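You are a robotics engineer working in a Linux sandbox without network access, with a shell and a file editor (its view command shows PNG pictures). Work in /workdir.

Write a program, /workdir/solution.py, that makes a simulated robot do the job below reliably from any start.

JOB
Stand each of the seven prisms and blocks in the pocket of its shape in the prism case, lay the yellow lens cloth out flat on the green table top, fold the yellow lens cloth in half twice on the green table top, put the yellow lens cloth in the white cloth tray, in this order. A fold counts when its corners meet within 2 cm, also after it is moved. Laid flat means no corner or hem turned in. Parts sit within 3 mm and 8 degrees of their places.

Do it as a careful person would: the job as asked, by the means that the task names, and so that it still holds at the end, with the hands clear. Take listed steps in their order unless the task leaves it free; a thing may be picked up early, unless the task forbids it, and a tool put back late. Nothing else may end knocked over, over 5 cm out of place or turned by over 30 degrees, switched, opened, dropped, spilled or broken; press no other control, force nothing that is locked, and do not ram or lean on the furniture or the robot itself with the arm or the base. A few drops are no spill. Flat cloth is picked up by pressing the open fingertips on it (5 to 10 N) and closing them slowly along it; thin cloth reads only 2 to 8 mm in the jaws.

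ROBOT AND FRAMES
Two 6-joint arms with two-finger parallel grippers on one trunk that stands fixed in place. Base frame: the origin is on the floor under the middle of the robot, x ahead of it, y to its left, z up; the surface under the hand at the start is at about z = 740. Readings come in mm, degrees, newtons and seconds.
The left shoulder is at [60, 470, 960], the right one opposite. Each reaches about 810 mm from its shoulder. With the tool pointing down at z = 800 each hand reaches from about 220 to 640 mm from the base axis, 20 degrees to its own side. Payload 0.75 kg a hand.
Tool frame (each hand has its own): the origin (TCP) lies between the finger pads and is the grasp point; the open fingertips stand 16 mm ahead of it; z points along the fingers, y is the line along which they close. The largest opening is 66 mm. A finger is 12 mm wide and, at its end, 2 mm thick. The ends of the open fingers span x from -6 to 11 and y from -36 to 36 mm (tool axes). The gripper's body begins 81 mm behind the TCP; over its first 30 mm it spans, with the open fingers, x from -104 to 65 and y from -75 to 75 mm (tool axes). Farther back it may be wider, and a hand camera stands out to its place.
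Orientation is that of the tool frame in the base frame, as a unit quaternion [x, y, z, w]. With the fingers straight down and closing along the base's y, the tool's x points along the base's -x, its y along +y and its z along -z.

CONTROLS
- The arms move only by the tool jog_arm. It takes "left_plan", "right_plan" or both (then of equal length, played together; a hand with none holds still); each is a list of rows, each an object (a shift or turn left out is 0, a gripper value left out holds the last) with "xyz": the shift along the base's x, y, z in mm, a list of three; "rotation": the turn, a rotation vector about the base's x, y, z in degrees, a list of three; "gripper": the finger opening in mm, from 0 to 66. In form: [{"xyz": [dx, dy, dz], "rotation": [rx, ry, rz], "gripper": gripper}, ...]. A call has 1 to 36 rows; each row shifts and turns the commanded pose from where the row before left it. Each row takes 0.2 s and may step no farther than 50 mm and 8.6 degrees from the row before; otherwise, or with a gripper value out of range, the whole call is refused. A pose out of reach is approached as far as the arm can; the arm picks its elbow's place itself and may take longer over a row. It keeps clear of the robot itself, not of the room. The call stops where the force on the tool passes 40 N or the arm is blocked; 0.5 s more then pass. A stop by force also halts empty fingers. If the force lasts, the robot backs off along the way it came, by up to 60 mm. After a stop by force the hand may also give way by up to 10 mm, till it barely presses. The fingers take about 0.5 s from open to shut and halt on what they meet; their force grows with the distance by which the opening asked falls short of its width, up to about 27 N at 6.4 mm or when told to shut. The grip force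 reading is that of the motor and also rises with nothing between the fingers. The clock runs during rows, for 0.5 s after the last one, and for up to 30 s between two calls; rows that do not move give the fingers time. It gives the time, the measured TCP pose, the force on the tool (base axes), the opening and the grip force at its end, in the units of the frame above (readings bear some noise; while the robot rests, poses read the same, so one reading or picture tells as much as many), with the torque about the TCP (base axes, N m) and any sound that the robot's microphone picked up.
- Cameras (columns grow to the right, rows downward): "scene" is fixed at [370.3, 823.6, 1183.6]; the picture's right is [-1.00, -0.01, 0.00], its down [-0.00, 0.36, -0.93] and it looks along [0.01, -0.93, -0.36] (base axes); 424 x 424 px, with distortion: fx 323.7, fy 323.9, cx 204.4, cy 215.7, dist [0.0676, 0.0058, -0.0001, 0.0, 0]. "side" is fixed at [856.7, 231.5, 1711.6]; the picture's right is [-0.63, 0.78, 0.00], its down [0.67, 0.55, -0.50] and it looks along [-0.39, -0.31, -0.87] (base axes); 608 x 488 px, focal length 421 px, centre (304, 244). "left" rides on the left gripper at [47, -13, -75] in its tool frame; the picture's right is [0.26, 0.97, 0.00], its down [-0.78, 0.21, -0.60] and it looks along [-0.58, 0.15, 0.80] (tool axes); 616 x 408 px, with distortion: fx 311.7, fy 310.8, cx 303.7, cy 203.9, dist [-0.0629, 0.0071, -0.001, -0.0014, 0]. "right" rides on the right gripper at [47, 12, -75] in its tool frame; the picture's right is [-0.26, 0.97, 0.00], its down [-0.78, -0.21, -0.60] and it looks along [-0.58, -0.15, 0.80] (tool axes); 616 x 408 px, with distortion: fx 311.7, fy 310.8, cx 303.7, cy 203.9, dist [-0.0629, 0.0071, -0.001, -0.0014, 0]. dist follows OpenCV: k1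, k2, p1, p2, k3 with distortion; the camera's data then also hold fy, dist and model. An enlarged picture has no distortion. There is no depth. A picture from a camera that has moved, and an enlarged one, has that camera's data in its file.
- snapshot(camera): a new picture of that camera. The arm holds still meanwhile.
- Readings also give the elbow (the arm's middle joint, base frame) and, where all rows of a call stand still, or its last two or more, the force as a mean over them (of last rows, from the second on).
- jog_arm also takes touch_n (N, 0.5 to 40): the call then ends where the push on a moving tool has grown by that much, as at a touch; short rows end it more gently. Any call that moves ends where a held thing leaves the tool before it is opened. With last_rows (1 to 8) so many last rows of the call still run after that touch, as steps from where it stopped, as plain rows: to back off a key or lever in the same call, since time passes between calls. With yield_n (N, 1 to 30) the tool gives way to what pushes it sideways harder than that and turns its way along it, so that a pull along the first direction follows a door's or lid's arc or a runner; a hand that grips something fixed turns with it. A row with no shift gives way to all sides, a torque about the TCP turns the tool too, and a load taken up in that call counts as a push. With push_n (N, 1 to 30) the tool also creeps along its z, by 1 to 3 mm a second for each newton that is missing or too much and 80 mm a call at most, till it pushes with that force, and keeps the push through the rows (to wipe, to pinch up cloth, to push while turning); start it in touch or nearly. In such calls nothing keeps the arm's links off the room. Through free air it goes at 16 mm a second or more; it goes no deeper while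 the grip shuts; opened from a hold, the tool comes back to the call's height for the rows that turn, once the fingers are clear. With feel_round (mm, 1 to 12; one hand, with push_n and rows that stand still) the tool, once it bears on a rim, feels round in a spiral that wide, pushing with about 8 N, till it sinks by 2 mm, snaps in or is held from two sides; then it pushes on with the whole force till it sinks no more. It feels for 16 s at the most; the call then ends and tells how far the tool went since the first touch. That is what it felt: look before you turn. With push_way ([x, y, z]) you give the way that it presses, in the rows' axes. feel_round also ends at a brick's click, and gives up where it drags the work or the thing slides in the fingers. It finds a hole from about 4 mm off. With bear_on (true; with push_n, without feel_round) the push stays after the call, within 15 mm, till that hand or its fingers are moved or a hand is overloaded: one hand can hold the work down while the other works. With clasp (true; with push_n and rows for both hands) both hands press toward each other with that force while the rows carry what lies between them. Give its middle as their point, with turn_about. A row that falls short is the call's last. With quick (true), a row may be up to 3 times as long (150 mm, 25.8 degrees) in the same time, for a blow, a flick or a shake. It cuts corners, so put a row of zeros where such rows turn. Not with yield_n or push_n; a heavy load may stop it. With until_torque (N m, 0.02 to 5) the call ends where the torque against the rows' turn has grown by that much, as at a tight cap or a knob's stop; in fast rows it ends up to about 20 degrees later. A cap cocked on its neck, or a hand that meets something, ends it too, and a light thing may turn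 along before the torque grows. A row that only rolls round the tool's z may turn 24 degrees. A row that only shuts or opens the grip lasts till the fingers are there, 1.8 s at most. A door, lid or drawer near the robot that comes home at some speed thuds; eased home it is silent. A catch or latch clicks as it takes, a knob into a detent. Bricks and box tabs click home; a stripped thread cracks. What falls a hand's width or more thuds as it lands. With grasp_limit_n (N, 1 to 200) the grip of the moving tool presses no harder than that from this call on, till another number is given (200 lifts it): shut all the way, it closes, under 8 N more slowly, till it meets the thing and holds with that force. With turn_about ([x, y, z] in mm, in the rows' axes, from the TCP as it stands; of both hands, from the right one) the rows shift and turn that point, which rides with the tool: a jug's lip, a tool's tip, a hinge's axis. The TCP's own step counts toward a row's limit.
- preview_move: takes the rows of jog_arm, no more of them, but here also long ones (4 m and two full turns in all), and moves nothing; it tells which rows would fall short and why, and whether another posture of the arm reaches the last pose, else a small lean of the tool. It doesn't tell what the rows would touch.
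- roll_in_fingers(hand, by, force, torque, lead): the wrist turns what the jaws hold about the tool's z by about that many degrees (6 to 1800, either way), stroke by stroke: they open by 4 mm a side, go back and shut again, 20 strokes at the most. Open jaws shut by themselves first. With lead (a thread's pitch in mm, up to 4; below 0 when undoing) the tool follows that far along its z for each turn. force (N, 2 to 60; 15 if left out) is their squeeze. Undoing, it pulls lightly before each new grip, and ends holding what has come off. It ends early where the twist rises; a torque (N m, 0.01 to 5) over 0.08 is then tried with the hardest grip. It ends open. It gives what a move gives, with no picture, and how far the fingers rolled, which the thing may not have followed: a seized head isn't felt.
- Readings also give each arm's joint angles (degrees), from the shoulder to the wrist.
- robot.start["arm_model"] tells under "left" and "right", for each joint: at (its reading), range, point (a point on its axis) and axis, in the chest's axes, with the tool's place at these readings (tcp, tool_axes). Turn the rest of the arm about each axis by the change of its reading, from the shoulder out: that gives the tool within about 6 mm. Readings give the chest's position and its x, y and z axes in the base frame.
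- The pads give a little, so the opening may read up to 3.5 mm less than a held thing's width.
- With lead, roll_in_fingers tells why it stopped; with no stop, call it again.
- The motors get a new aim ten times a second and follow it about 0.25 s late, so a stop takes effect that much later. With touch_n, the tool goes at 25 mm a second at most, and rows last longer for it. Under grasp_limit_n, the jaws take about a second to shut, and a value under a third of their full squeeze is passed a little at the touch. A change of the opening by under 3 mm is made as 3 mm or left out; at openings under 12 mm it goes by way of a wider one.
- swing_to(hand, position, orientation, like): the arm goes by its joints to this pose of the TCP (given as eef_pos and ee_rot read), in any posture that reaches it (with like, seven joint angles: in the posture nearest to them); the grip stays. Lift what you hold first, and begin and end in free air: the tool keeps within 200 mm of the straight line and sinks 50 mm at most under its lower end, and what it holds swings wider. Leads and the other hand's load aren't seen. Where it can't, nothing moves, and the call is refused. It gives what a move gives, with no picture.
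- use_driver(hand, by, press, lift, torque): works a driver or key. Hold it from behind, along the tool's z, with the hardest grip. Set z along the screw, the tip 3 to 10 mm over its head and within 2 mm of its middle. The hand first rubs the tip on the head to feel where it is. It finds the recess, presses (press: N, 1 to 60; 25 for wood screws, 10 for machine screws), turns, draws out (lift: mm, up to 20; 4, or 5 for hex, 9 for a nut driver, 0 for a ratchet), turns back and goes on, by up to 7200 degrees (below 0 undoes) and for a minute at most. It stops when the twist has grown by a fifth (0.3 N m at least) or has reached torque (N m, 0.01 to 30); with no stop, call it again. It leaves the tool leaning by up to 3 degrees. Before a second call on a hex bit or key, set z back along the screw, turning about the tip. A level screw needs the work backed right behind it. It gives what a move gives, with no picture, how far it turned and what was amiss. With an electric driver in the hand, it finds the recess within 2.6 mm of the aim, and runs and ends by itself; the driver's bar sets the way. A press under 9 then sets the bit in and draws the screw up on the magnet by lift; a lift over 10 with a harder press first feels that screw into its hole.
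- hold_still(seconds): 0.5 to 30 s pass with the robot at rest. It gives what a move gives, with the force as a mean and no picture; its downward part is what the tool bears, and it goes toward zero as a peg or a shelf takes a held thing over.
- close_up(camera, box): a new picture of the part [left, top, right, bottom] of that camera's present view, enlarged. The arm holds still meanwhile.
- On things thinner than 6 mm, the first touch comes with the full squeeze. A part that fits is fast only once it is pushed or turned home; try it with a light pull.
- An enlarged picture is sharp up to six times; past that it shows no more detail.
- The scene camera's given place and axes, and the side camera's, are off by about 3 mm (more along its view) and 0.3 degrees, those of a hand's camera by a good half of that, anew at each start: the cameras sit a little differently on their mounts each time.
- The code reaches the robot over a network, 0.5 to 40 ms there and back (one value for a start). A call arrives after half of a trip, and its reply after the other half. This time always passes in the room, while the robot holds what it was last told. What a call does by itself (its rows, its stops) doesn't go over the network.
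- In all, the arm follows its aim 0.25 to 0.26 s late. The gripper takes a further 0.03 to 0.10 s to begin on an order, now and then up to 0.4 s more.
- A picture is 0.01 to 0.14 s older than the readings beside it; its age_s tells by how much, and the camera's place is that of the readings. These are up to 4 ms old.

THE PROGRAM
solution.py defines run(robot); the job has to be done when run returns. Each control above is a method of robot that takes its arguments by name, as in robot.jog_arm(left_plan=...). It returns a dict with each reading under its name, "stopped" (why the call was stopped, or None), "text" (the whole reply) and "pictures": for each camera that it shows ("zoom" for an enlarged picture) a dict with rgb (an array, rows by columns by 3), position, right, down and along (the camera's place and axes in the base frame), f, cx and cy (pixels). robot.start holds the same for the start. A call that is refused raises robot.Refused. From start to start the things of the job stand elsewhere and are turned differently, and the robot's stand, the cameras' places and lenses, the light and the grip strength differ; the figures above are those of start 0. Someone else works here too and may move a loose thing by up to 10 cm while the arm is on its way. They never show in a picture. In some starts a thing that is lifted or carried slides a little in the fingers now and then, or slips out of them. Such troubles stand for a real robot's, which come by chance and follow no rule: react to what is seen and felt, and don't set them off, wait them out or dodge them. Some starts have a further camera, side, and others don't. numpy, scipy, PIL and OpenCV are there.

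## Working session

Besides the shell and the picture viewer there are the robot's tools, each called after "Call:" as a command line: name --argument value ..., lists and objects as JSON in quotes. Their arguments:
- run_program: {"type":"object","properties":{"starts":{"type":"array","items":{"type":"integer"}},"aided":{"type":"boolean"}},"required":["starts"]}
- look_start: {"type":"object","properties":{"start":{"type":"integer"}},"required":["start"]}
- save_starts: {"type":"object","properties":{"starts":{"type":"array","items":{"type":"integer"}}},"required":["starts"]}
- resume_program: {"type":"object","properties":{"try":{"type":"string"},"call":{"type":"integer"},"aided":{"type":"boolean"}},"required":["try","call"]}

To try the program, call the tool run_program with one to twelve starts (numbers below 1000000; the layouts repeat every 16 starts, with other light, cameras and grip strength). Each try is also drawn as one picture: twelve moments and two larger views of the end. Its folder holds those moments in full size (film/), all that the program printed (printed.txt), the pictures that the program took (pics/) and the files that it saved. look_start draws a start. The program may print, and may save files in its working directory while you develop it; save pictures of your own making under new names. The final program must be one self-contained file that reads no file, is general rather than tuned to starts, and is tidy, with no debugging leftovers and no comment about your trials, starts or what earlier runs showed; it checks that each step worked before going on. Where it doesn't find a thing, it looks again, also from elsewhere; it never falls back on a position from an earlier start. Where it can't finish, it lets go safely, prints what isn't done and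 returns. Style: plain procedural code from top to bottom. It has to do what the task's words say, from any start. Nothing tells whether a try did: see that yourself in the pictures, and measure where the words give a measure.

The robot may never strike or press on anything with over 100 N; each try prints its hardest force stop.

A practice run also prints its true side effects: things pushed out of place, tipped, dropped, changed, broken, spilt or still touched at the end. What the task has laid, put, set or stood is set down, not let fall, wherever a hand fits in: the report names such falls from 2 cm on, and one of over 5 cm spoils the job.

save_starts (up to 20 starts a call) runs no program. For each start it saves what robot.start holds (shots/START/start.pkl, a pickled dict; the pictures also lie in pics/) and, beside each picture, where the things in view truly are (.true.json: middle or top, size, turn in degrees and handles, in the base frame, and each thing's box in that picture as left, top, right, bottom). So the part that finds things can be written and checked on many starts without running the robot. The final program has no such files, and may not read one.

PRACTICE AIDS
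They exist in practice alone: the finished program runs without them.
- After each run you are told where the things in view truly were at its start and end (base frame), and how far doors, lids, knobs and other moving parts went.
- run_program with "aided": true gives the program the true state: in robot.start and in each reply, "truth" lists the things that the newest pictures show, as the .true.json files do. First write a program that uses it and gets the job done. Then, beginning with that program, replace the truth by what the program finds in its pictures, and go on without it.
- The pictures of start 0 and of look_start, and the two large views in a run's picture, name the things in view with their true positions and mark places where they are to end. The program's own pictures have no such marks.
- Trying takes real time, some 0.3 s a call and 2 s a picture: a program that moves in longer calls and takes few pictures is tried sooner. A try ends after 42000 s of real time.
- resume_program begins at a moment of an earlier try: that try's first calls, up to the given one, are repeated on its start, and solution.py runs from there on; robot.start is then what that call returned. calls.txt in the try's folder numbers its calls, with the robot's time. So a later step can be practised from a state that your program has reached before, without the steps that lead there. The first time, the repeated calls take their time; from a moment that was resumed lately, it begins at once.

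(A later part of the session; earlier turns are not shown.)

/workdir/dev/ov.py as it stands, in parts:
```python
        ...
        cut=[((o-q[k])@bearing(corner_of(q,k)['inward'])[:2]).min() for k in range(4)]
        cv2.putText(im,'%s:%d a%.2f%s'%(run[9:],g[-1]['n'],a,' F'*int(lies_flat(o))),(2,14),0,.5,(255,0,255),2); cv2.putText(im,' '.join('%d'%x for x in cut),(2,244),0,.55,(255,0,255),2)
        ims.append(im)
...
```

Call:
run_program --starts '[60,61,63,64,65,66,67,68,69,70,72,75]' --aided true

```text
start 60: the program ran to its end; ended at 1446 s after 904 calls; force stops 0; side effects: optics tray was pushed out of place; picture: runs/085_start60/film.png
truly, at the start (base frame, mm): prism case middle [587.0, 369.0, 749.0], turned -179.0 degrees; triangular prism middle [310.0, 313.0, 761.0], turned -63.0 degrees; half round block middle [300.0, 470.0, 761.0], turned -96.0 degrees; right angle prism middle [359.0, 538.0, 758.0], turned 113.0 degrees; oblong block middle [295.0, 407.0, 761.0], turned -81.0 degrees; round rod lens middle [365.0, 305.0, 761.0], turned -88.0 degrees; splitter cube middle [360.0, 425.0, 761.0], turned -68.0 degrees; trapezoid prism middle [361.0, 363.0, 761.0], turned -100.0 degrees; yellow lens cloth middle [609.0, -305.0, 758.0], its own corners [[552.0, -225.0, 741.0], [629.0, -269.0, 741.0], [699.0, -425.0, 741.0], [553.0, -307.0, 763.0]], 22% lying open; green table top top [635.0, 350.0, 740.0], turned -90.0 degrees; white cloth tray inside top [359.0, -247.0, 743.0], turned -84.0 degrees; white cloth tray middle [359.0, -247.0, 752.0], turned -84.0 degrees; black pad middle [331.0, 396.0, 743.0], turned -88.0 degrees
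truly, at the end (base frame, mm): prism case middle [599.0, 366.0, 749.0], turned -176.0 degrees; triangular prism middle [684.0, 343.0, 762.0], turned 64.0 degrees; half round block middle [607.0, 329.0, 762.0], turned -176.0 degrees; right angle prism middle [516.0, 324.0, 762.0], turned -176.0 degrees; oblong block middle [690.0, 409.0, 762.0], turned -176.0 degrees; round rod lens middle [637.0, 403.0, 762.0], turned -73.0 degrees; splitter cube middle [580.0, 398.0, 762.0], turned 4.0 degrees; trapezoid prism middle [512.0, 394.0, 762.0], turned -176.0 degrees; yellow lens cloth middle [424.0, -67.0, 743.0], its own corners [[313.0, 99.0, 757.0], [284.0, -171.0, 741.0], [542.0, -234.0, 741.0], [570.0, 37.0, 741.0]], 92% lying open; green table top top [635.0, 350.0, 740.0], turned -90.0 degrees; white cloth tray inside top [363.0, -495.0, 743.0], turned -85.0 degrees; black pad middle [331.0, 396.0, 743.0], turned -88.0 degrees; white cloth tray middle [363.0, -495.0, 752.0], turned -85.0 degrees
prisms True 416.3
laying the cloth flat

start 61: the program ran to its end; ended at 1484 s after 929 calls; force stops 1, the hardest at 40 N; side effects: optics tray was pushed out of place; picture: runs/085_start61/film.png
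truly, at the start (base frame, mm): prism case middle [589.0, 407.0, 749.0], turned 28.0 degrees; triangular prism middle [302.0, 316.0, 761.0], turned -66.0 degrees; half round block middle [298.0, 473.0, 761.0], turned -99.0 degrees; right angle prism middle [359.0, 509.0, 761.0], turned -39.0 degrees; oblong block middle [294.0, 393.0, 761.0], turned -11.0 degrees; round rod lens middle [385.0, 257.0, 758.0], turned -56.0 degrees; splitter cube middle [365.0, 435.0, 761.0], turned -95.0 degrees; trapezoid prism middle [375.0, 337.0, 761.0], turned -167.0 degrees; yellow lens cloth middle [611.0, -298.0, 755.0], its own corners [[575.0, -217.0, 741.0], [640.0, -278.0, 741.0], [683.0, -424.0, 741.0], [572.0, -355.0, 741.0]], 22% lying open; green table top top [635.0, 350.0, 740.0], turned -90.0 degrees; white cloth tray inside top [368.0, -220.0, 743.0], turned -85.0 degrees; white cloth tray middle [368.0, -220.0, 752.0], turned -85.0 degrees; black pad middle [326.0, 398.0, 743.0], turned -91.0 degrees
truly, at the end (base frame, mm): prism case middle [593.0, 408.0, 749.0], turned 29.0 degrees; triangular prism middle [506.0, 392.0, 762.0], turned -92.0 degrees; half round block middle [571.0, 438.0, 762.0], turned 28.0 degrees; right angle prism middle [651.0, 481.0, 762.0], turned 29.0 degrees; oblong block middle [529.0, 330.0, 762.0], turned 30.0 degrees; round rod lens middle [575.0, 358.0, 762.0], turned -27.0 degrees; splitter cube middle [625.0, 386.0, 762.0], turned -61.0 degrees; trapezoid prism middle [684.0, 419.0, 762.0], turned 29.0 degrees; yellow lens cloth middle [416.0, -59.0, 743.0], its own corners [[550.0, -211.0, 741.0], [536.0, 49.0, 741.0], [269.0, 79.0, 751.0], [281.0, -180.0, 741.0]], 91% lying open; green table top top [635.0, 350.0,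 740.0], turned -90.0 degrees; white cloth tray inside top [381.0, -501.0, 743.0], turned -86.0 degrees; black pad middle [326.0, 398.0, 743.0], turned -91.0 degrees; white cloth tray middle [381.0, -501.0, 752.0], turned -86.0 degrees
prisms True 490.9
laying the cloth flat

start 63: the program ran to its end; ended at 876 s after 581 calls; force stops 0; side effects: none; picture: runs/085_start63/film.png
truly, at the start (base frame, mm): prism case middle [567.0, 135.0, 749.0], turned 54.0 degrees; triangular prism middle [310.0, 92.0, 761.0], turned -5.0 degrees; half round block middle [298.0, 269.0, 761.0], turned -97.0 degrees; right angle prism middle [362.0, 280.0, 761.0], turned -79.0 degrees; oblong block middle [292.0, 347.0, 751.0], turned -97.0 degrees; round rod lens middle [388.0, 43.0, 753.0], turned 1.0 degrees; splitter cube middle [412.0, 233.0, 752.0], turned 103.0 degrees; trapezoid prism middle [358.0, 161.0, 761.0], turned -101.0 degrees; yellow lens cloth middle [588.0, -404.0, 755.0], its own corners [[531.0, -339.0, 741.0], [600.0, -397.0, 741.0], [668.0, -513.0, 741.0], [558.0, -409.0, 772.0]], 20% lying open; green table top top [635.0, 150.0, 740.0], turned -90.0 degrees; white cloth tray inside top [393.0, -432.0, 743.0], turned -97.0 degrees; black pad middle [328.0, 195.0, 743.0], turned -89.0 degrees; white cloth tray middle [393.0, -432.0, 752.0], turned -97.0 degrees
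truly, at the end (base frame, mm): prism case middle [571.0, 129.0, 749.0], turned 55.0 degrees; triangular prism middle [499.0, 78.0, 762.0], turned -64.0 degrees; half round block middle [538.0, 146.0, 762.0], turned 55.0 degrees; right angle prism middle [592.0, 220.0, 762.0], turned 55.0 degrees; oblong block middle [547.0, 31.0, 762.0], turned 54.0 degrees; round rod lens middle [576.0, 76.0, 762.0], turned -158.0 degrees; splitter cube middle [609.0, 123.0, 762.0], turned 53.0 degrees; trapezoid prism middle [649.0, 179.0, 762.0], turned 54.0 degrees; yellow lens cloth middle [392.0, -445.0, 749.0], its own corners [[323.0, -383.0, 745.0], [334.0, -360.0, 745.0], [358.0, -370.0, 746.0], [345.0, -363.0, 747.0]], 27% lying open; green table top top [635.0, 150.0, 740.0], turned -90.0 degrees; white cloth tray inside top [400.0, -450.0, 743.0], turned -96.0 degrees; black pad middle [328.0, 195.0, 743.0], turned -89.0 degrees; white cloth tray middle [400.0, -450.0, 752.0], turned -96.0 degrees
prisms True 457.4
None

start 64: the program ran to its end; ended at 1331 s after 788 calls; force stops 0; side effects: optics tray was pushed out of place; picture: runs/085_start64/film.png
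truly, at the start (base frame, mm): prism case middle [592.0, 111.0, 749.0], turned -123.0 degrees; triangular prism middle [319.0, 67.0, 759.0], turned 80.0 degrees; half round block middle [306.0, 275.0, 761.0], turned -98.0 degrees; right angle prism middle [370.0, 285.0, 761.0], turned -80.0 degrees; oblong block middle [303.0, 195.0, 761.0], turned -10.0 degrees; round rod lens middle [398.0, 50.0, 753.0], turned 7.0 degrees; splitter cube middle [365.0, 228.0, 761.0], turned -70.0 degrees; trapezoid prism middle [421.0, 179.0, 755.0], turned -93.0 degrees; yellow lens cloth middle [595.0, -417.0, 765.0], its own corners [[605.0, -319.0, 741.0], [604.0, -424.0, 740.0], [601.0, -554.0, 741.0], [546.0, -415.0, 761.0]], 20% lying open; green table top top [635.0, 150.0, 740.0], turned -90.0 degrees; white cloth tray inside top [376.0, -453.0, 743.0], turned -86.0 degrees; black pad middle [335.0, 200.0, 743.0], turned -90.0 degrees; white cloth tray middle [376.0, -453.0, 752.0], turned -86.0 degrees
truly, at the end (base frame, mm): prism case middle [594.0, 107.0, 749.0], turned -123.0 degrees; triangular prism middle [675.0, 159.0, 762.0], turned -122.0 degrees; half round block middle [629.0, 90.0, 762.0], turned -124.0 degrees; right angle prism middle [579.0, 15.0, 762.0], turned -123.0 degrees; oblong block middle [616.0, 204.0, 762.0], turned -123.0 degrees; round rod lens middle [588.0, 158.0, 762.0], turned 29.0 degrees; splitter cube middle [557.0, 110.0, 762.0], turned 147.0 degrees; trapezoid prism middle [520.0, 53.0, 762.0], turned -123.0 degrees; yellow lens cloth middle [415.0, -110.0, 748.0], its own corners [[293.0, 0.0, 743.0], [351.0, -82.0, 750.0], [552.0, -258.0, 757.0], [419.0, -48.0, 765.0]], 40% lying open; green table top top [635.0, 150.0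, 740.0], turned -90.0 degrees; white cloth tray inside top [384.0, -564.0, 743.0], turned -85.0 degrees; white cloth tray middle [384.0, -564.0, 752.0], turned -85.0 degrees; black pad middle [335.0, 200.0, 743.0], turned -90.0 degrees; blue t-shirt middle [587.0, 723.0, 784.0], its own corners (two of the hem, then the upper outer ends) [[493.0, 714.0, 743.0], [597.0, 741.0, 742.0], [506.0, 594.0, 752.0], [518.0, 782.0, 741.0]], the middle of its top edge [697.0, 690.0, 745.0], 12% lying open
prisms True 387.4
laying the cloth flat

start 65: the program ran to its end; ended at 1181 s after 707 calls; force stops 0; side effects: none; picture: runs/085_start65/film.png
truly, at the start (base frame, mm): prism case middle [589.0, 359.0, 749.0], turned -54.0 degrees; triangular prism middle [312.0, 317.0, 761.0], turned -65.0 degrees; half round block middle [306.0, 475.0, 761.0], turned -98.0 degrees; right angle prism middle [387.0, 527.0, 761.0], turned 12.0 degrees; oblong block middle [303.0, 395.0, 761.0], turned -10.0 degrees; round rod lens middle [398.0, 250.0, 755.0], turned 97.0 degrees; splitter cube middle [365.0, 428.0, 761.0], turned -70.0 degrees; trapezoid prism middle [383.0, 337.0, 761.0], turned 130.0 degrees; yellow lens cloth middle [562.0, -253.0, 755.0], its own corners [[566.0, -176.0, 741.0], [595.0, -231.0, 742.0], [619.0, -382.0, 741.0], [512.0, -256.0, 745.0]], 23% lying open; green table top top [635.0, 350.0, 740.0], turned -90.0 degrees; white cloth tray inside top [383.0, -244.0, 743.0], turned -106.0 degrees; black pad middle [335.0, 400.0, 743.0], turned -90.0 degrees; white cloth tray middle [383.0, -244.0, 752.0], turned -106.0 degrees
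truly, at the end (base frame, mm): prism case middle [594.0, 358.0, 749.0], turned -54.0 degrees; triangular prism middle [573.0, 450.0, 762.0], turned -54.0 degrees; half round block middle [622.0, 385.0, 762.0], turned -53.0 degrees; right angle prism middle [675.0, 309.0, 762.0], turned -54.0 degrees; oblong block middle [511.0, 412.0, 762.0], turned 126.0 degrees; round rod lens middle [544.0, 370.0, 762.0], turned 124.0 degrees; splitter cube middle [578.0, 324.0, 762.0], turned -144.0 degrees; trapezoid prism middle [618.0, 268.0, 762.0], turned -54.0 degrees; yellow lens cloth middle [408.0, -264.0, 748.0], its own corners [[376.0, -172.0, 745.0], [384.0, -172.0, 752.0], [376.0, -184.0, 770.0], [364.0, -173.0, 745.0]], 26% lying open; green table top top [635.0, 350.0, 740.0], turned -90.0 degrees; white cloth tray inside top [406.0, -259.0, 743.0], turned -115.0 degrees; black pad middle [335.0, 400.0, 743.0], turned -90.0 degrees; white cloth tray middle [406.0, -259.0, 752.0], turned -115.0 degrees
prisms True 291.6
None

start 66: the program ran to its end; ended at 1143 s after 717 calls; force stops 0; side effects: none; picture: runs/085_start66/film.png
truly, at the start (base frame, mm): prism case middle [595.0, 148.0, 749.0], turned 59.0 degrees; triangular prism middle [310.0, 96.0, 761.0], turned 166.0 degrees; half round block middle [312.0, 303.0, 761.0], turned 87.0 degrees; right angle prism middle [392.0, 304.0, 761.0], turned 145.0 degrees; oblong block middle [308.0, 196.0, 761.0], turned -10.0 degrees; round rod lens middle [400.0, 104.0, 761.0], turned -106.0 degrees; splitter cube middle [359.0, 234.0, 761.0], turned 96.0 degrees; trapezoid prism middle [388.0, 161.0, 761.0], turned 113.0 degrees; yellow lens cloth middle [555.0, -416.0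, 763.0], its own corners [[519.0, -325.0, 741.0], [560.0, -422.0, 740.0], [642.0, -512.0, 741.0], [488.0, -449.0, 762.0]], 21% lying open; green table top top [635.0, 150.0, 740.0], turned -90.0 degrees; white cloth tray inside top [369.0, -392.0, 743.0], turned -79.0 degrees; white cloth tray middle [369.0, -392.0, 752.0], turned -79.0 degrees; black pad middle [340.0, 201.0, 743.0], turned -90.0 degrees
truly, at the end (base frame, mm): prism case middle [602.0, 143.0, 749.0], turned 58.0 degrees; triangular prism middle [528.0, 80.0, 762.0], turned 178.0 degrees; half round block middle [569.0, 159.0, 762.0], turned 58.0 degrees; right angle prism middle [618.0, 234.0, 762.0], turned 58.0 degrees; oblong block middle [583.0, 44.0, 762.0], turned -122.0 degrees; round rod lens middle [610.0, 91.0, 762.0], turned -46.0 degrees; splitter cube middle [641.0, 139.0, 762.0], turned -122.0 degrees; trapezoid prism middle [676.0, 196.0, 762.0], turned 57.0 degrees; yellow lens cloth middle [363.0, -393.0, 748.0], its own corners [[291.0, -335.0, 751.0], [276.0, -344.0, 746.0], [276.0, -345.0, 745.0], [278.0, -357.0, 754.0]], 26% lying open; green table top top [635.0, 150.0, 740.0], turned -90.0 degrees; white cloth tray inside top [369.0, -395.0, 743.0], turned -79.0 degrees; black pad middle [340.0, 201.0, 743.0], turned -90.0 degrees; white cloth tray middle [369.0, -395.0, 752.0], turned -79.0 degrees; blue t-shirt middle [587.0, 722.0, 784.0], its own corners (two of the hem, then the upper outer ends) [[493.0, 714.0, 743.0], [598.0, 741.0, 742.0], [507.0, 593.0, 752.0], [518.0, 782.0, 741.0]], the middle of its top edge [698.0, 690.0, 745.0], 12% lying open
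prisms True 325.9
None

start 67: the program ran to its end; ended at 1212 s after 743 calls; force stops 0; side effects: optics tray was pushed out of place; picture: runs/085_start67/film.png
truly, at the start (base frame, mm): prism case middle [592.0, 361.0, 749.0], turned 171.0 degrees; triangular prism middle [308.0, 332.0, 761.0], turned -164.0 degrees; half round block middle [306.0, 475.0, 761.0], turned -98.0 degrees; right angle prism middle [383.0, 513.0, 761.0], turned -52.0 degrees; oblong block middle [303.0, 395.0, 761.0], turned -10.0 degrees; round rod lens middle [385.0, 339.0, 761.0], turned 2.0 degrees; splitter cube middle [365.0, 428.0, 761.0], turned -70.0 degrees; trapezoid prism middle [410.0, 398.0, 757.0], turned -96.0 degrees; yellow lens cloth middle [576.0, -270.0, 758.0], its own corners [[520.0, -188.0, 741.0], [578.0, -225.0, 741.0], [643.0, -383.0, 741.0], [527.0, -318.0, 741.0]], 24% lying open; green table top top [635.0, 350.0, 740.0], turned -90.0 degrees; white cloth tray inside top [384.0, -163.0, 743.0], turned -104.0 degrees; black pad middle [335.0, 400.0, 743.0], turned -90.0 degrees; white cloth tray middle [384.0, -163.0, 752.0], turned -104.0 degrees
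truly, at the end (base frame, mm): prism case middle [598.0, 360.0, 749.0], turned 171.0 degrees; triangular prism middle [686.0, 316.0, 762.0], turned -69.0 degrees; half round block middle [599.0, 323.0, 762.0], turned 171.0 degrees; right angle prism middle [508.0, 337.0, 762.0], turned 171.0 degrees; oblong block middle [697.0, 381.0, 762.0], turned 170.0 degrees; round rod lens middle [644.0, 387.0, 762.0], turned 18.0 degrees; splitter cube middle [588.0, 397.0, 762.0], turned -99.0 degrees; trapezoid prism middle [521.0, 407.0, 762.0], turned 171.0 degrees; yellow lens cloth middle [389.0, -1.0, 742.0], its own corners [[532.0, -142.0, 741.0], [490.0, 131.0, 741.0], [311.0, 139.0, 746.0], [322.0, -141.0, 755.0]], 81% lying open; green table top top [635.0, 350.0, 740.0], turned -90.0 degrees; black pad middle [333.0, 400.0, 743.0], turned -90.0 degrees; white cloth tray middle [352.0, -492.0, 752.0], turned -106.0 degrees
prisms True 340.5
laying the cloth flat

start 68: the program ran to its end; ended at 832 s after 564 calls; force stops 0; side effects: optics tray was pushed out of place; picture: runs/085_start68/film.png
truly, at the start (base frame, mm): prism case middle [584.0, 200.0, 749.0], turned -50.0 degrees; triangular prism middle [313.0, 132.0, 761.0], turned -165.0 degrees; half round block middle [294.0, 276.0, 761.0], turned -88.0 degrees; right angle prism middle [357.0, 328.0, 761.0], turned -38.0 degrees; oblong block middle [303.0, 211.0, 761.0], turned -8.0 degrees; round rod lens middle [381.0, 122.0, 761.0], turned -80.0 degrees; splitter cube middle [359.0, 240.0, 761.0], turned -60.0 degrees; trapezoid prism middle [370.0, 178.0, 761.0], turned -92.0 degrees; yellow lens cloth middle [596.0, -466.0, 757.0], its own corners [[605.0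, -364.0, 743.0], [602.0, -464.0, 741.0], [629.0, -601.0, 741.0], [539.0, -517.0, 753.0]], 22% lying open; green table top top [635.0, 150.0, 740.0], turned -90.0 degrees; white cloth tray inside top [385.0, -420.0, 743.0], turned -83.0 degrees; white cloth tray middle [385.0, -420.0, 752.0], turned -83.0 degrees; black pad middle [334.0, 207.0, 743.0], turned -80.0 degrees
truly, at the end (base frame, mm): prism case middle [593.0, 196.0, 749.0], turned -50.0 degrees; triangular prism middle [562.0, 278.0, 762.0], turned -170.0 degrees; half round block middle [619.0, 224.0, 762.0], turned -50.0 degrees; right angle prism middle [675.0, 154.0, 762.0], turned -50.0 degrees; oblong block middle [505.0, 245.0, 762.0], turned 130.0 degrees; round rod lens middle [542.0, 204.0, 762.0], turned -51.0 degrees; splitter cube middle [578.0, 160.0, 762.0], turned 130.0 degrees; trapezoid prism middle [622.0, 108.0, 762.0], turned -51.0 degrees; yellow lens cloth middle [363.0, -187.0, 745.0], its own corners [[338.0, -97.0, 741.0], [298.0, -121.0, 745.0], [301.0, -114.0, 747.0], [318.0, -110.0, 758.0]], 26% lying open; green table top top [635.0, 150.0, 740.0], turned -90.0 degrees; white cloth tray inside top [391.0, -526.0, 743.0], turned -84.0 degrees; black pad middle [334.0, 207.0, 743.0], turned -80.0 degrees
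prisms True 406.7
the second fold

start 69: the program ran to its end; ended at 1358 s after 833 calls; force stops 0; side effects: optics tray was pushed out of place; picture: runs/085_start69/film.png
truly, at the start (base frame, mm): prism case middle [575.0, 342.0, 749.0], turned 96.0 degrees; triangular prism middle [302.0, 299.0, 761.0], turned -60.0 degrees; half round block middle [307.0, 475.0, 761.0], turned -98.0 degrees; right angle prism middle [348.0, 543.0, 758.0], turned 105.0 degrees; oblong block middle [300.0, 366.0, 761.0], turned -161.0 degrees; round rod lens middle [375.0, 251.0, 753.0], turned -180.0 degrees; splitter cube middle [413.0, 430.0, 758.0], turned -81.0 degrees; trapezoid prism middle [366.0, 344.0, 761.0], turned -5.0 degrees; yellow lens cloth middle [595.0, -212.0, 760.0], its own corners [[570.0, -127.0, 741.0], [598.0, -208.0, 740.0], [661.0, -331.0, 741.0], [571.0, -242.0, 765.0]], 19% lying open; green table top top [635.0, 350.0, 740.0], turned -90.0 degrees; white cloth tray inside top [394.0, -195.0, 743.0], turned -98.0 degrees; black pad middle [335.0, 400.0, 743.0], turned -90.0 degrees; white cloth tray middle [394.0, -195.0, 752.0], turned -98.0 degrees
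truly, at the end (base frame, mm): prism case middle [577.0, 343.0, 749.0], turned 95.0 degrees; triangular prism middle [555.0, 257.0, 762.0], turned -24.0 degrees; half round block middle [541.0, 334.0, 762.0], turned 95.0 degrees; right angle prism middle [534.0, 425.0, 762.0], turned 96.0 degrees; oblong block middle [622.0, 252.0, 762.0], turned 95.0 degrees; round rod lens middle [615.0, 306.0, 762.0], turned 95.0 degrees; splitter cube middle [610.0, 363.0, 762.0], turned -85.0 degrees; trapezoid prism middle [604.0, 431.0, 762.0], turned 95.0 degrees; yellow lens cloth middle [470.0, 19.0, 742.0], its own corners [[569.0, -156.0, 741.0], [305.0, -82.0, 752.0], [360.0, 189.0, 741.0], [573.0, 92.0, 741.0]], 91% lying open; green table top top [635.0, 350.0, 740.0], turned -90.0 degrees; white cloth tray inside top [379.0, -489.0, 743.0], turned -99.0 degrees; black pad middle [335.0, 400.0, 743.0], turned -90.0 degrees; white cloth tray middle [379.0, -489.0, 752.0], turned -99.0 degrees
prisms True 346.0
laying the cloth flat

start 70: the program ran to its end; ended at 823 s after 569 calls; force stops 0; side effects: optics tray was pushed out of place; picture: runs/085_start70/film.png
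truly, at the start (base frame, mm): prism case middle [564.0, 422.0, 749.0], turned 102.0 degrees; triangular prism middle [302.0, 303.0, 761.0], turned -25.0 degrees; half round block middle [307.0, 475.0, 761.0], turned -98.0 degrees; right angle prism middle [384.0, 506.0, 761.0], turned -7.0 degrees; oblong block middle [303.0, 395.0, 761.0], turned -10.0 degrees; round rod lens middle [394.0, 250.0, 755.0], turned 120.0 degrees; splitter cube middle [365.0, 428.0, 761.0], turned -70.0 degrees; trapezoid prism middle [387.0, 361.0, 761.0], turned -44.0 degrees; yellow lens cloth middle [612.0, -292.0, 757.0], its own corners [[560.0, -193.0, 741.0], [636.0, -259.0, 741.0], [694.0, -429.0, 741.0], [573.0, -268.0, 763.0]], 22% lying open; green table top top [635.0, 350.0, 740.0], turned -90.0 degrees; white cloth tray inside top [380.0, -208.0, 743.0], turned -76.0 degrees; black pad middle [335.0, 400.0, 743.0], turned -90.0 degrees; white cloth tray middle [380.0, -208.0, 752.0], turned -76.0 degrees
truly, at the end (base frame, mm): prism case middle [571.0, 421.0, 749.0], turned 100.0 degrees; triangular prism middle [557.0, 334.0, 762.0], turned -20.0 degrees; half round block middle [535.0, 409.0, 762.0], turned 100.0 degrees; right angle prism middle [521.0, 499.0, 762.0], turned 100.0 degrees; oblong block middle [623.0, 335.0, 762.0], turned 100.0 degrees; round rod lens middle [612.0, 388.0, 762.0], turned 145.0 degrees; splitter cube middle [602.0, 444.0, 762.0], turned -80.0 degrees; trapezoid prism middle [590.0, 511.0, 762.0], turned 100.0 degrees; yellow lens cloth middle [337.0, -46.0, 745.0], its own corners [[286.0, 33.0, 741.0], [271.0, 13.0, 755.0], [326.0, 30.0, 742.0], [289.0, 12.0, 742.0]], 26% lying open; green table top top [635.0, 350.0,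 740.0], turned -90.0 degrees; white cloth tray inside top [418.0, -503.0, 743.0], turned -72.0 degrees
prisms True 430.9
the second fold

start 72: the program ran to its end; ended at 851 s after 540 calls; force stops 0; side effects: optics tray was pushed out of place; picture: runs/085_start72/film.png
truly, at the start (base frame, mm): prism case middle [551.0, 356.0, 749.0], turned 96.0 degrees; triangular prism middle [317.0, 320.0, 761.0], turned -65.0 degrees; half round block middle [310.0, 477.0, 761.0], turned -98.0 degrees; right angle prism middle [404.0, 532.0, 760.0], turned 130.0 degrees; oblong block middle [307.0, 397.0, 761.0], turned -10.0 degrees; round rod lens middle [372.0, 311.0, 761.0], turned -90.0 degrees; splitter cube middle [373.0, 450.0, 761.0], turned 51.0 degrees; trapezoid prism middle [385.0, 394.0, 761.0], turned -141.0 degrees; yellow lens cloth middle [596.0, -279.0, 757.0], its own corners [[603.0, -200.0, 741.0], [620.0, -272.0, 741.0], [589.0, -413.0, 742.0], [564.0, -297.0, 766.0]], 19% lying open; green table top top [635.0, 350.0, 740.0], turned -90.0 degrees; white cloth tray inside top [393.0, -221.0, 743.0], turned -102.0 degrees; black pad middle [339.0, 403.0, 743.0], turned -90.0 degrees; white cloth tray middle [393.0, -221.0, 752.0], turned -102.0 degrees
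truly, at the end (base frame, mm): prism case middle [556.0, 355.0, 749.0], turned 96.0 degrees; triangular prism middle [537.0, 269.0, 762.0], turned -24.0 degrees; half round block middle [520.0, 347.0, 762.0], turned 96.0 degrees; right angle prism middle [512.0, 438.0, 762.0], turned 96.0 degrees; oblong block middle [602.0, 265.0, 762.0], turned 96.0 degrees; round rod lens middle [595.0, 319.0, 762.0], turned -77.0 degrees; splitter cube middle [589.0, 375.0, 762.0], turned 96.0 degrees; trapezoid prism middle [581.0, 443.0, 762.0], turned 96.0 degrees; yellow lens cloth middle [342.0, -76.0, 744.0], its own corners [[285.0, 56.0, 742.0], [279.0, 72.0, 741.0], [313.0, -179.0, 741.0], [289.0, -219.0, 764.0]], 46% lying open; green table top top [635.0, 350.0, 740.0], turned -90.0 degrees; white cloth tray inside top [371.0, -498.0, 743.0], turned -105.0 degrees
prisms True 309.4
the first fold

start 75: the program ran to its end; ended at 2897 s after 1830 calls; force stops 0; side effects: none; picture: runs/085_start75/film.png
truly, at the start (base frame, mm): prism case middle [568.0, 323.0, 749.0], turned -115.0 degrees; triangular prism middle [318.0, 260.0, 757.0], turned 97.0 degrees; half round block middle [306.0, 475.0, 761.0], turned -98.0 degrees; right angle prism middle [366.0, 510.0, 761.0], turned 63.0 degrees; oblong block middle [303.0, 395.0, 761.0], turned -10.0 degrees; round rod lens middle [379.0, 250.0, 753.0], turned 177.0 degrees; splitter cube middle [365.0, 428.0, 761.0], turned -70.0 degrees; trapezoid prism middle [415.0, 336.0, 755.0], turned 85.0 degrees; yellow lens cloth middle [562.0, -284.0, 757.0], its own corners [[526.0, -193.0, 741.0], [595.0, -265.0, 741.0], [654.0, -407.0, 741.0], [544.0, -254.0, 787.0]], 21% lying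 open; green table top top [635.0, 350.0, 740.0], turned -90.0 degrees; white cloth tray inside top [387.0, -244.0, 743.0], turned -76.0 degrees; black pad middle [335.0, 400.0, 743.0], turned -90.0 degrees; white cloth tray middle [387.0, -244.0, 752.0], turned -76.0 degrees
truly, at the end (base frame, mm): prism case middle [569.0, 323.0, 749.0], turned -114.0 degrees; triangular prism middle [630.0, 386.0, 762.0], turned 126.0 degrees; half round block middle [338.0, 469.0, 761.0], turned -95.0 degrees; right angle prism middle [367.0, 510.0, 761.0], turned 63.0 degrees; oblong block middle [575.0, 424.0, 762.0], turned 66.0 degrees; round rod lens middle [555.0, 374.0, 762.0], turned 144.0 degrees; splitter cube middle [532.0, 322.0, 762.0], turned -114.0 degrees; trapezoid prism middle [503.0, 259.0, 762.0], turned -114.0 degrees; yellow lens cloth middle [372.0, -254.0, 749.0], its own corners [[296.0, -198.0, 750.0], [292.0, -218.0, 765.0], [277.0, -224.0, 745.0], [290.0, -230.0, 746.0]], 26% lying open; green table top top [635.0, 350.0, 740.0], turned -90.0 degrees; white cloth tray inside top [373.0, -247.0, 743.0], turned -75.0 degrees; black pad middle [335.0, 400.0, 743.0], turned -90.0 degrees; white cloth tray middle [373.0, -247.0, 752.0], turned -75.0 degrees
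prisms False 1783.8
None
```

```bash
cd /workdir; cat > dev/rs.sh <<'E'
#!/bin/bash
# results per stage
cd /workdir; for r in runs/$1*; do echo "== ${r#runs/}"; grep -E "RES |hem \[|PINCH . hem|scooped|FAILED|NO WAY|Trace|STOP" $r/out.txt | sed -E "s/^\[([0-9]+) [0-9]+s\]/\1/; s/RES //; s/'//g; s/\.0+\b//g; s/np.float64//g; s/([0-9]\.[0-9])[0-9]+/\1/g; s/\], \[/|/g; s/ +/ /g; s/ ang 180 r [0-9]+//; s/ touch.*//; s/PINCH //" | grep -vE "${2:-xxxx}" | cut -c1-150; done
E
chmod +x dev/rs.sh; dev/rs.sh 085 "creased2|end max|flat max"; python3 dev/ov.py 12 150 085_start60 085_start61 085_start67 085_start69
```

```text
== 085_start60
904 FAILED laying the cloth flat
== 085_start61
684 STOPPED jog_arm stopped in row 2 (right hand): the held thing left the tool; the commanded pose is now the measured one
836 STOPPED jog_arm stopped in row 4 (right hand): the force on the tool passed its limit at 40 N (the readings are from after the stop); the commande
837 STOPPED jog_arm stopped in row 7 (right hand): the held thing left the tool; the commanded pose is now the measured one
929 FAILED laying the cloth flat
== 085_start63
437 hem [(0.6), (25.2)] [[565, -17|284, -33|293, -311|577, -312]]
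444 l hem 13 off 0 lean 15 k2 d41 z7 open 2.1
444 r hem 13 off 0 lean 0 k3 d45 z14 open 2.5
462 fold1 max 288 [2/1: +6 -5 +1, 3/0: +5 +8 +1]
462 MEASU[146. 281. 142. 300.] 7
490 creased1 max 286 [2/1: +25 +0 +1, 3/0: +5 +10 +1]
490 MEASU[146. 275. 142. 306.] 6
510 scooped [27.0 0.5 0. ] 2.1
530 fold2 max 33 [1/0: +4 +16 +0, 2/0: +29 +15 +1, 2/1: +25 -1 +1, 3/0: +17 +21 +2, 3/1: +13 +5 +2, 3/2: -12 +6 +1]
530 MEASU[149. 141. 147. 142.] 8
535 MEASU[149. 142. 145. 142.] 9
544 MEASU[151. 142. 145. 142.] 9
559 scooped [33.7 4.3 0. ] 6.6
572 stowed max 38 [1/0: +12 +23 +0, 2/0: +36 +13 +1, 2/1: +24 -10 +1, 3/0: +23 +20 +2, 3/1: +11 -3 +2, 3/2: -13 +7 +1]
572 MEASU[156. 149. 145. 142.] 12
572 FAILED None
== 085_start64
696 STOPPED jog_arm stopped in row 2 (left hand): the held thing left the tool; the commanded pose is now the measured one
788 FAILED laying the cloth flat
== 085_start65
394 STOPPED jog_arm stopped in row 2 (right hand): the held thing left the tool; the commanded pose is now the measured one
530 hem [(13.7), (15.9)] [[580, 128|295, 157|287, -133|571, -149]]
538 l hem 13 off 0 lean 15 k0 d43 z0 open 2
538 r hem 13 off 0 lean 15 k1 d44 z5 open 2.6
564 fold1 max 291 [2/1: -5 -10 -5, 3/0: +19 -27 -7]
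564 MEASU[140. 289. 142. 295.] 14
594 creased1 max 297 [2/1: -1 -9 -4, 3/0: +20 -34 +0]
594 MEASU[137. 292. 141. 289.] 12
615 scooped [20.2 -4.6 0. ] 2.6
635 fold2 max 45 [1/0: +8 +4 +12, 2/0: +8 +1 +27, 2/1: +0 -3 +15, 3/0: +23 -31 -1, 3/1: +15 -35 -13, 3/2: +15 -32 -28]
635 MEASU[129. 150. 160. 145.] 8
661 MEASU[129. 151. 158. 142.] 8
670 MEASU[131. 152. 159. 143.] 8
685 scooped [33.5 -2.7 0. ] 2.6
698 stowed max 30 [1/0: +8 +0 +7, 2/0: +0 -13 +25, 2/1: -8 -13 +18, 3/0: -13 -2 +0, 3/1: -21 -2 -7, 3/2: -13 +11 -25]
698 MEASU[145. 151. 152. 143.] 8
698 FAILED None
== 085_start66
298 STOPPED jog_arm stopped in row 6 (right hand): the held thing left the tool; the commanded pose is now the measured one
571 hem [(1.0), (17.3)] [[575, -30|292, -14|281, -309|574, -310]]
580 l hem 13 off 0 lean 15 k1 d38 z0 open 1.9
580 r hem 13 off 0 lean 15 k0 d46 z0 open 1.9
598 fold1 max 289 [2/1: -9 +1 -1, 3/0: -15 +1 -3]
598 MEASU[138. 294. 147. 299.] 4
626 creased1 max 285 [2/1: -6 +0 -1, 3/0: -15 +1 -2]
626 MEASU[141. 288. 147. 304.] 8
646 scooped [27.7 2.3 0. ] 2.8
666 fold2 max 29 [1/0: -21 -16 -2, 2/0: -24 -16 -4, 2/1: -3 +0 -2, 3/0: -19 -12 +6, 3/1: +2 +4 +8, 3/2: +5 +4 +10]
666 MEASU[142. 150. 150. 145.] 10
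671 MEASU[141. 151. 150. 145.] 10
680 MEASU[142. 154. 151. 143.] 12
695 scooped [28.7 -3.9 0. ] 7.4
708 stowed max 26 [1/0: -15 -10 -4, 2/0: -16 -10 -5, 2/1: -1 +0 -1, 3/0: -13 -22 +4, 3/1: +2 -12 +8, 3/2: +3 -12 +9]
708 MEASU[144. 151. 148. 147.] 5
708 FAILED None
== 085_start67
359 STOPPED jog_arm stopped in row 7 (right hand): the held thing left the tool; the commanded pose is now the measured one
605 STOPPED jog_arm stopped in row 4 (left hand): the held thing left the tool; the commanded pose is now the measured one
743 FAILED laying the cloth flat
== 085_start68
364 STOPPED jog_arm stopped in row 4 (right hand): the held thing left the tool; the commanded pose is now the measured one
468 hem [(2.6), (15.8)] [[562, 51|286, 24|297, -260|581, -235]]
476 l hem 13 off 0 lean 15 k1 d38 z2 open 1.8
476 r hem 13 off 0 lean 15 k0 d45 z1 open 1.8
493 fold1 max 288 [2/1: -7 +13 +2, 3/0: -10 +6 -4]
493 MEASU[138. 291. 142. 293.] 6
522 creased1 max 280 [2/1: +1 +6 +3, 3/0: -7 -1 +1]
522 MEASU[140. 284. 143. 288.] 6
543 scooped [21.3 -2.3 0. ] 3.9
564 fold2 max 47 [1/0: -40 -24 +4, 2/0: -37 -17 +6, 2/1: +3 +7 +2, 3/0: -20 -13 +17, 3/1: +20 +11 +13, 3/2: +17 +4 +11]
564 MEASU[138. 161. 152. 141.] 19
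564 FAILED the second fold
== 085_start69
365 STOPPED jog_arm stopped in row 4 (left hand): the held thing left the tool; the commanded pose is now the measured one
833 FAILED laying the cloth flat
== 085_start70
449 hem [(4.0), (30.4)] [[574, 152|279, 126|291, -156|555, -146]]
458 l hem 13 off 0 lean 0 k3 d43 z0 open 1.6
458 r hem 13 off 20 lean -15 k2 d38 z9 open 1.8
484 fold1 max 287 [2/1: -12 -4 +15, 3/0: +8 -22 +1]
484 MEASU[144. 294. 132. 296.] 7
514 creased1 max 289 [2/1: -16 -10 +8, 3/0: +4 -20 +1]
514 MEASU[146. 289. 131. 299.] 4
533 scooped [17.2 -6.6 0. ] 3.3
555 fold2 max 59 [1/0: -14 -21 +15, 2/0: +39 +0 +0, 2/1: +53 +21 -15, 3/0: +3 -21 +1, 3/1: +17 +0 -14, 3/2: -36 -21 +1]
555 MEASU[161. 150. 126. 142.] 13
560 MEASU[158. 150. 127. 141.] 11
569 MEASU[164. 149. 132. 145.] 14
569 FAILED the second fold
== 085_start72
386 STOPPED jog_arm stopped in row 2 (left hand): the held thing left the tool; the commanded pose is now the measured one
430 STOPPED jog_arm stopped in row 2 (left hand): the held thing left the tool; the commanded pose is now the measured one
510 hem [(27.1), (3.8)] [[568, 123|285, 147|264, -138|549, -163]]
518 l hem 13 off -20 lean -15 k0 d41 z2 open 1.8
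518 r hem 13 off 0 lean 0 k3 d45 z19 open 1.8
540 fold1 max 292 [1/0: -6 +16 -1, 3/2: -24 -40 +23]
540 MEASU[148. 288. 117. 300.] 6
540 FAILED the first fold
== 085_start75
1680 hem [(13.6), (15.8)] [[534, 166|266, 108|301, -170|583, -122]]
1688 l hem 13 off 0 lean 15 k3 d52 z3 open 2.3
1688 r hem 13 off 0 lean 0 k0 d41 z0 open 2
1706 fold1 max 286 [1/0: -12 -1 -11, 3/2: +17 -16 +10]
1706 MEASU[142. 288. 143. 296.] 7
1736 creased1 max 283 [1/0: -9 -1 -1, 3/2: +13 -10 +5]
1736 MEASU[143. 286. 144. 292.] 5
1757 scooped [ 19.8 -11.4 0. ] 2
1779 fold2 max 58 [1/0: -24 -16 +16, 2/0: -53 -24 +0, 2/1: -29 -8 -16, 3/0: -40 -34 +1, 3/1: -16 -18 -15, 3/2: +13 -10 +1]
1779 MEASU[145. 133. 155. 154.] 12
1784 MEASU[144. 134. 155. 154.] 12
1793 MEASU[145. 132. 153. 155.] 12
1808 scooped [31.6 -4.8 0. ] 3
1821 stowed max 33 [1/0: -4 -20 +15, 2/0: -19 -26 -5, 2/1: -15 -6 -20, 3/0: -6 -32 -4, 3/1: -2 -12 -19, 3/2: +13 -6 +1]
1821 MEASU[154. 154. 153. 143.] 16
1821 FAILED NoneTraceback (most recent call last):
  File "/workdir/dev/ov.py", line 22, in <module>
    cut=[((o-q[k])@bearing(corner_of(q,k)['inward'])[:2]).min() for k in range(4)]
                           ~~~~~~~~~^^^^^
TypeError: corner_of() missing 1 required positional argument: 'k'
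```

View /workdir/v/a.png

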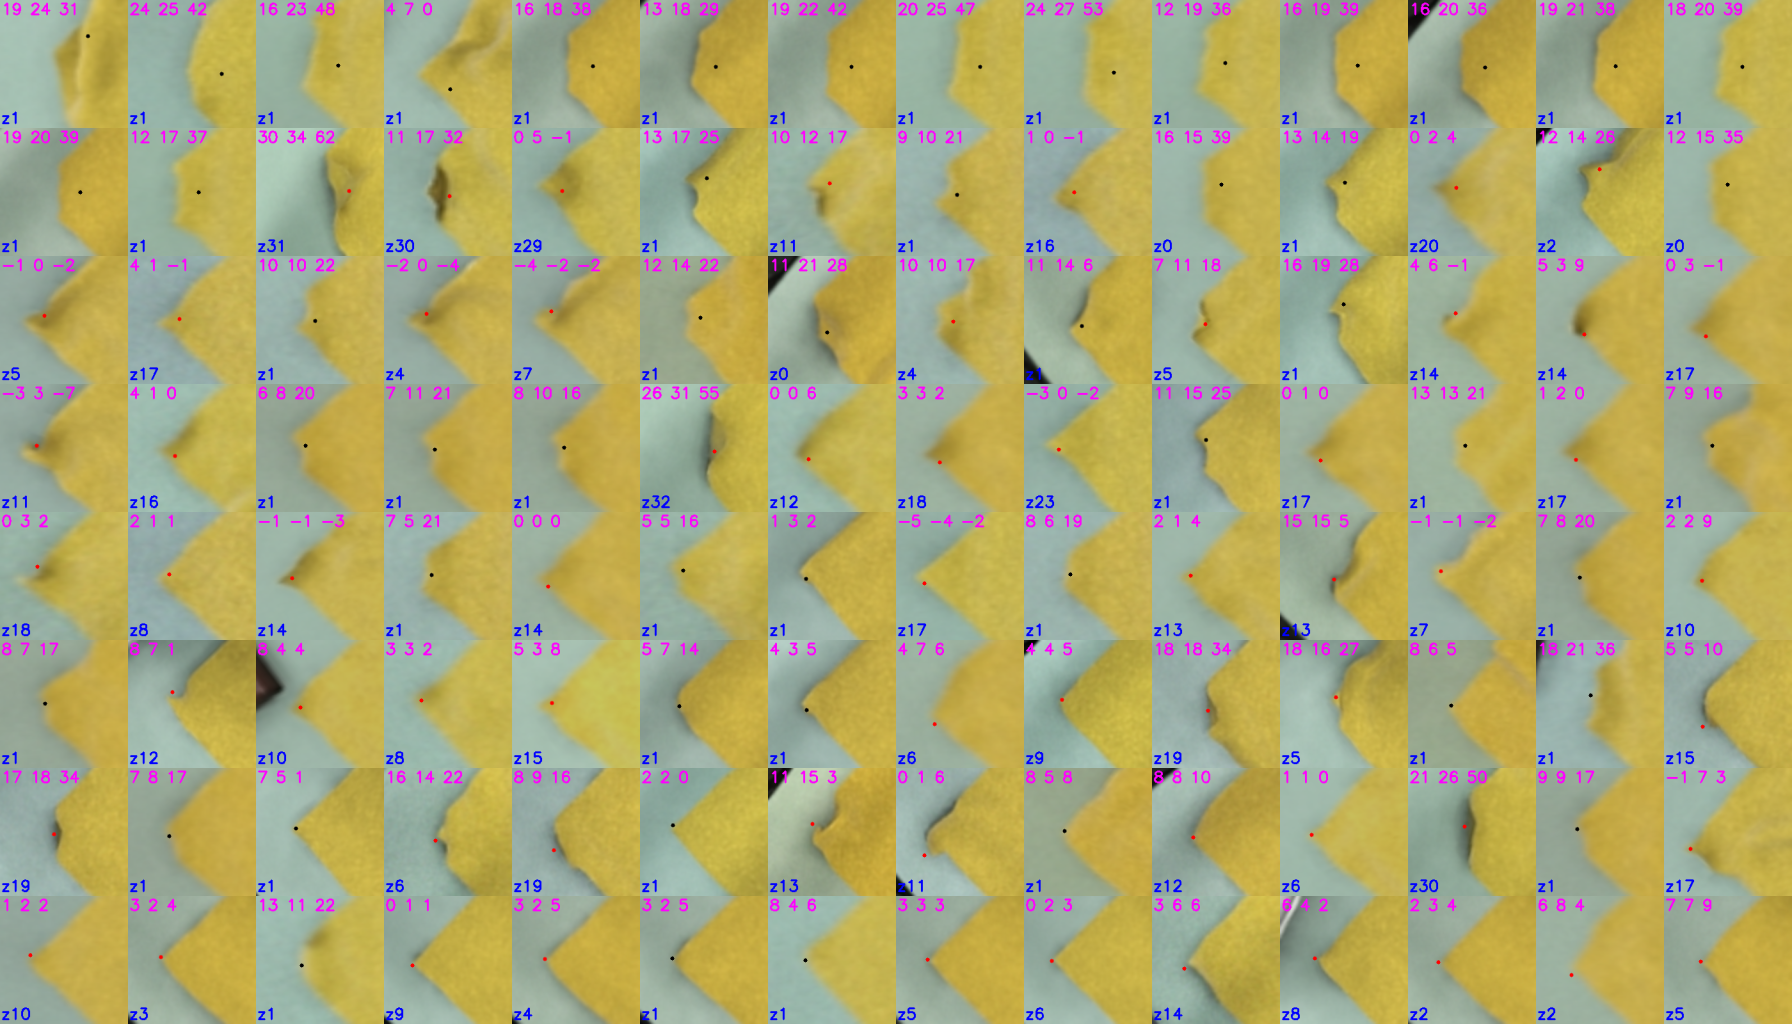

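```bash
cd /workdir && sed -i "s/cut=\[((o-q\[k\])@bearing(corner_of(q,k)\['inward'\])\[:2\]).min() for k in range(4)\]/cut=[corner_of(o,q,k)['blunt'] for k in range(4)]/; s/' F'\*int(lies_flat(o))/''/" dev/ov.py && python3 dev/sv.py 13 140 085_start60 085_start61 085_start67 085_start69
```

```text
(no output)
```

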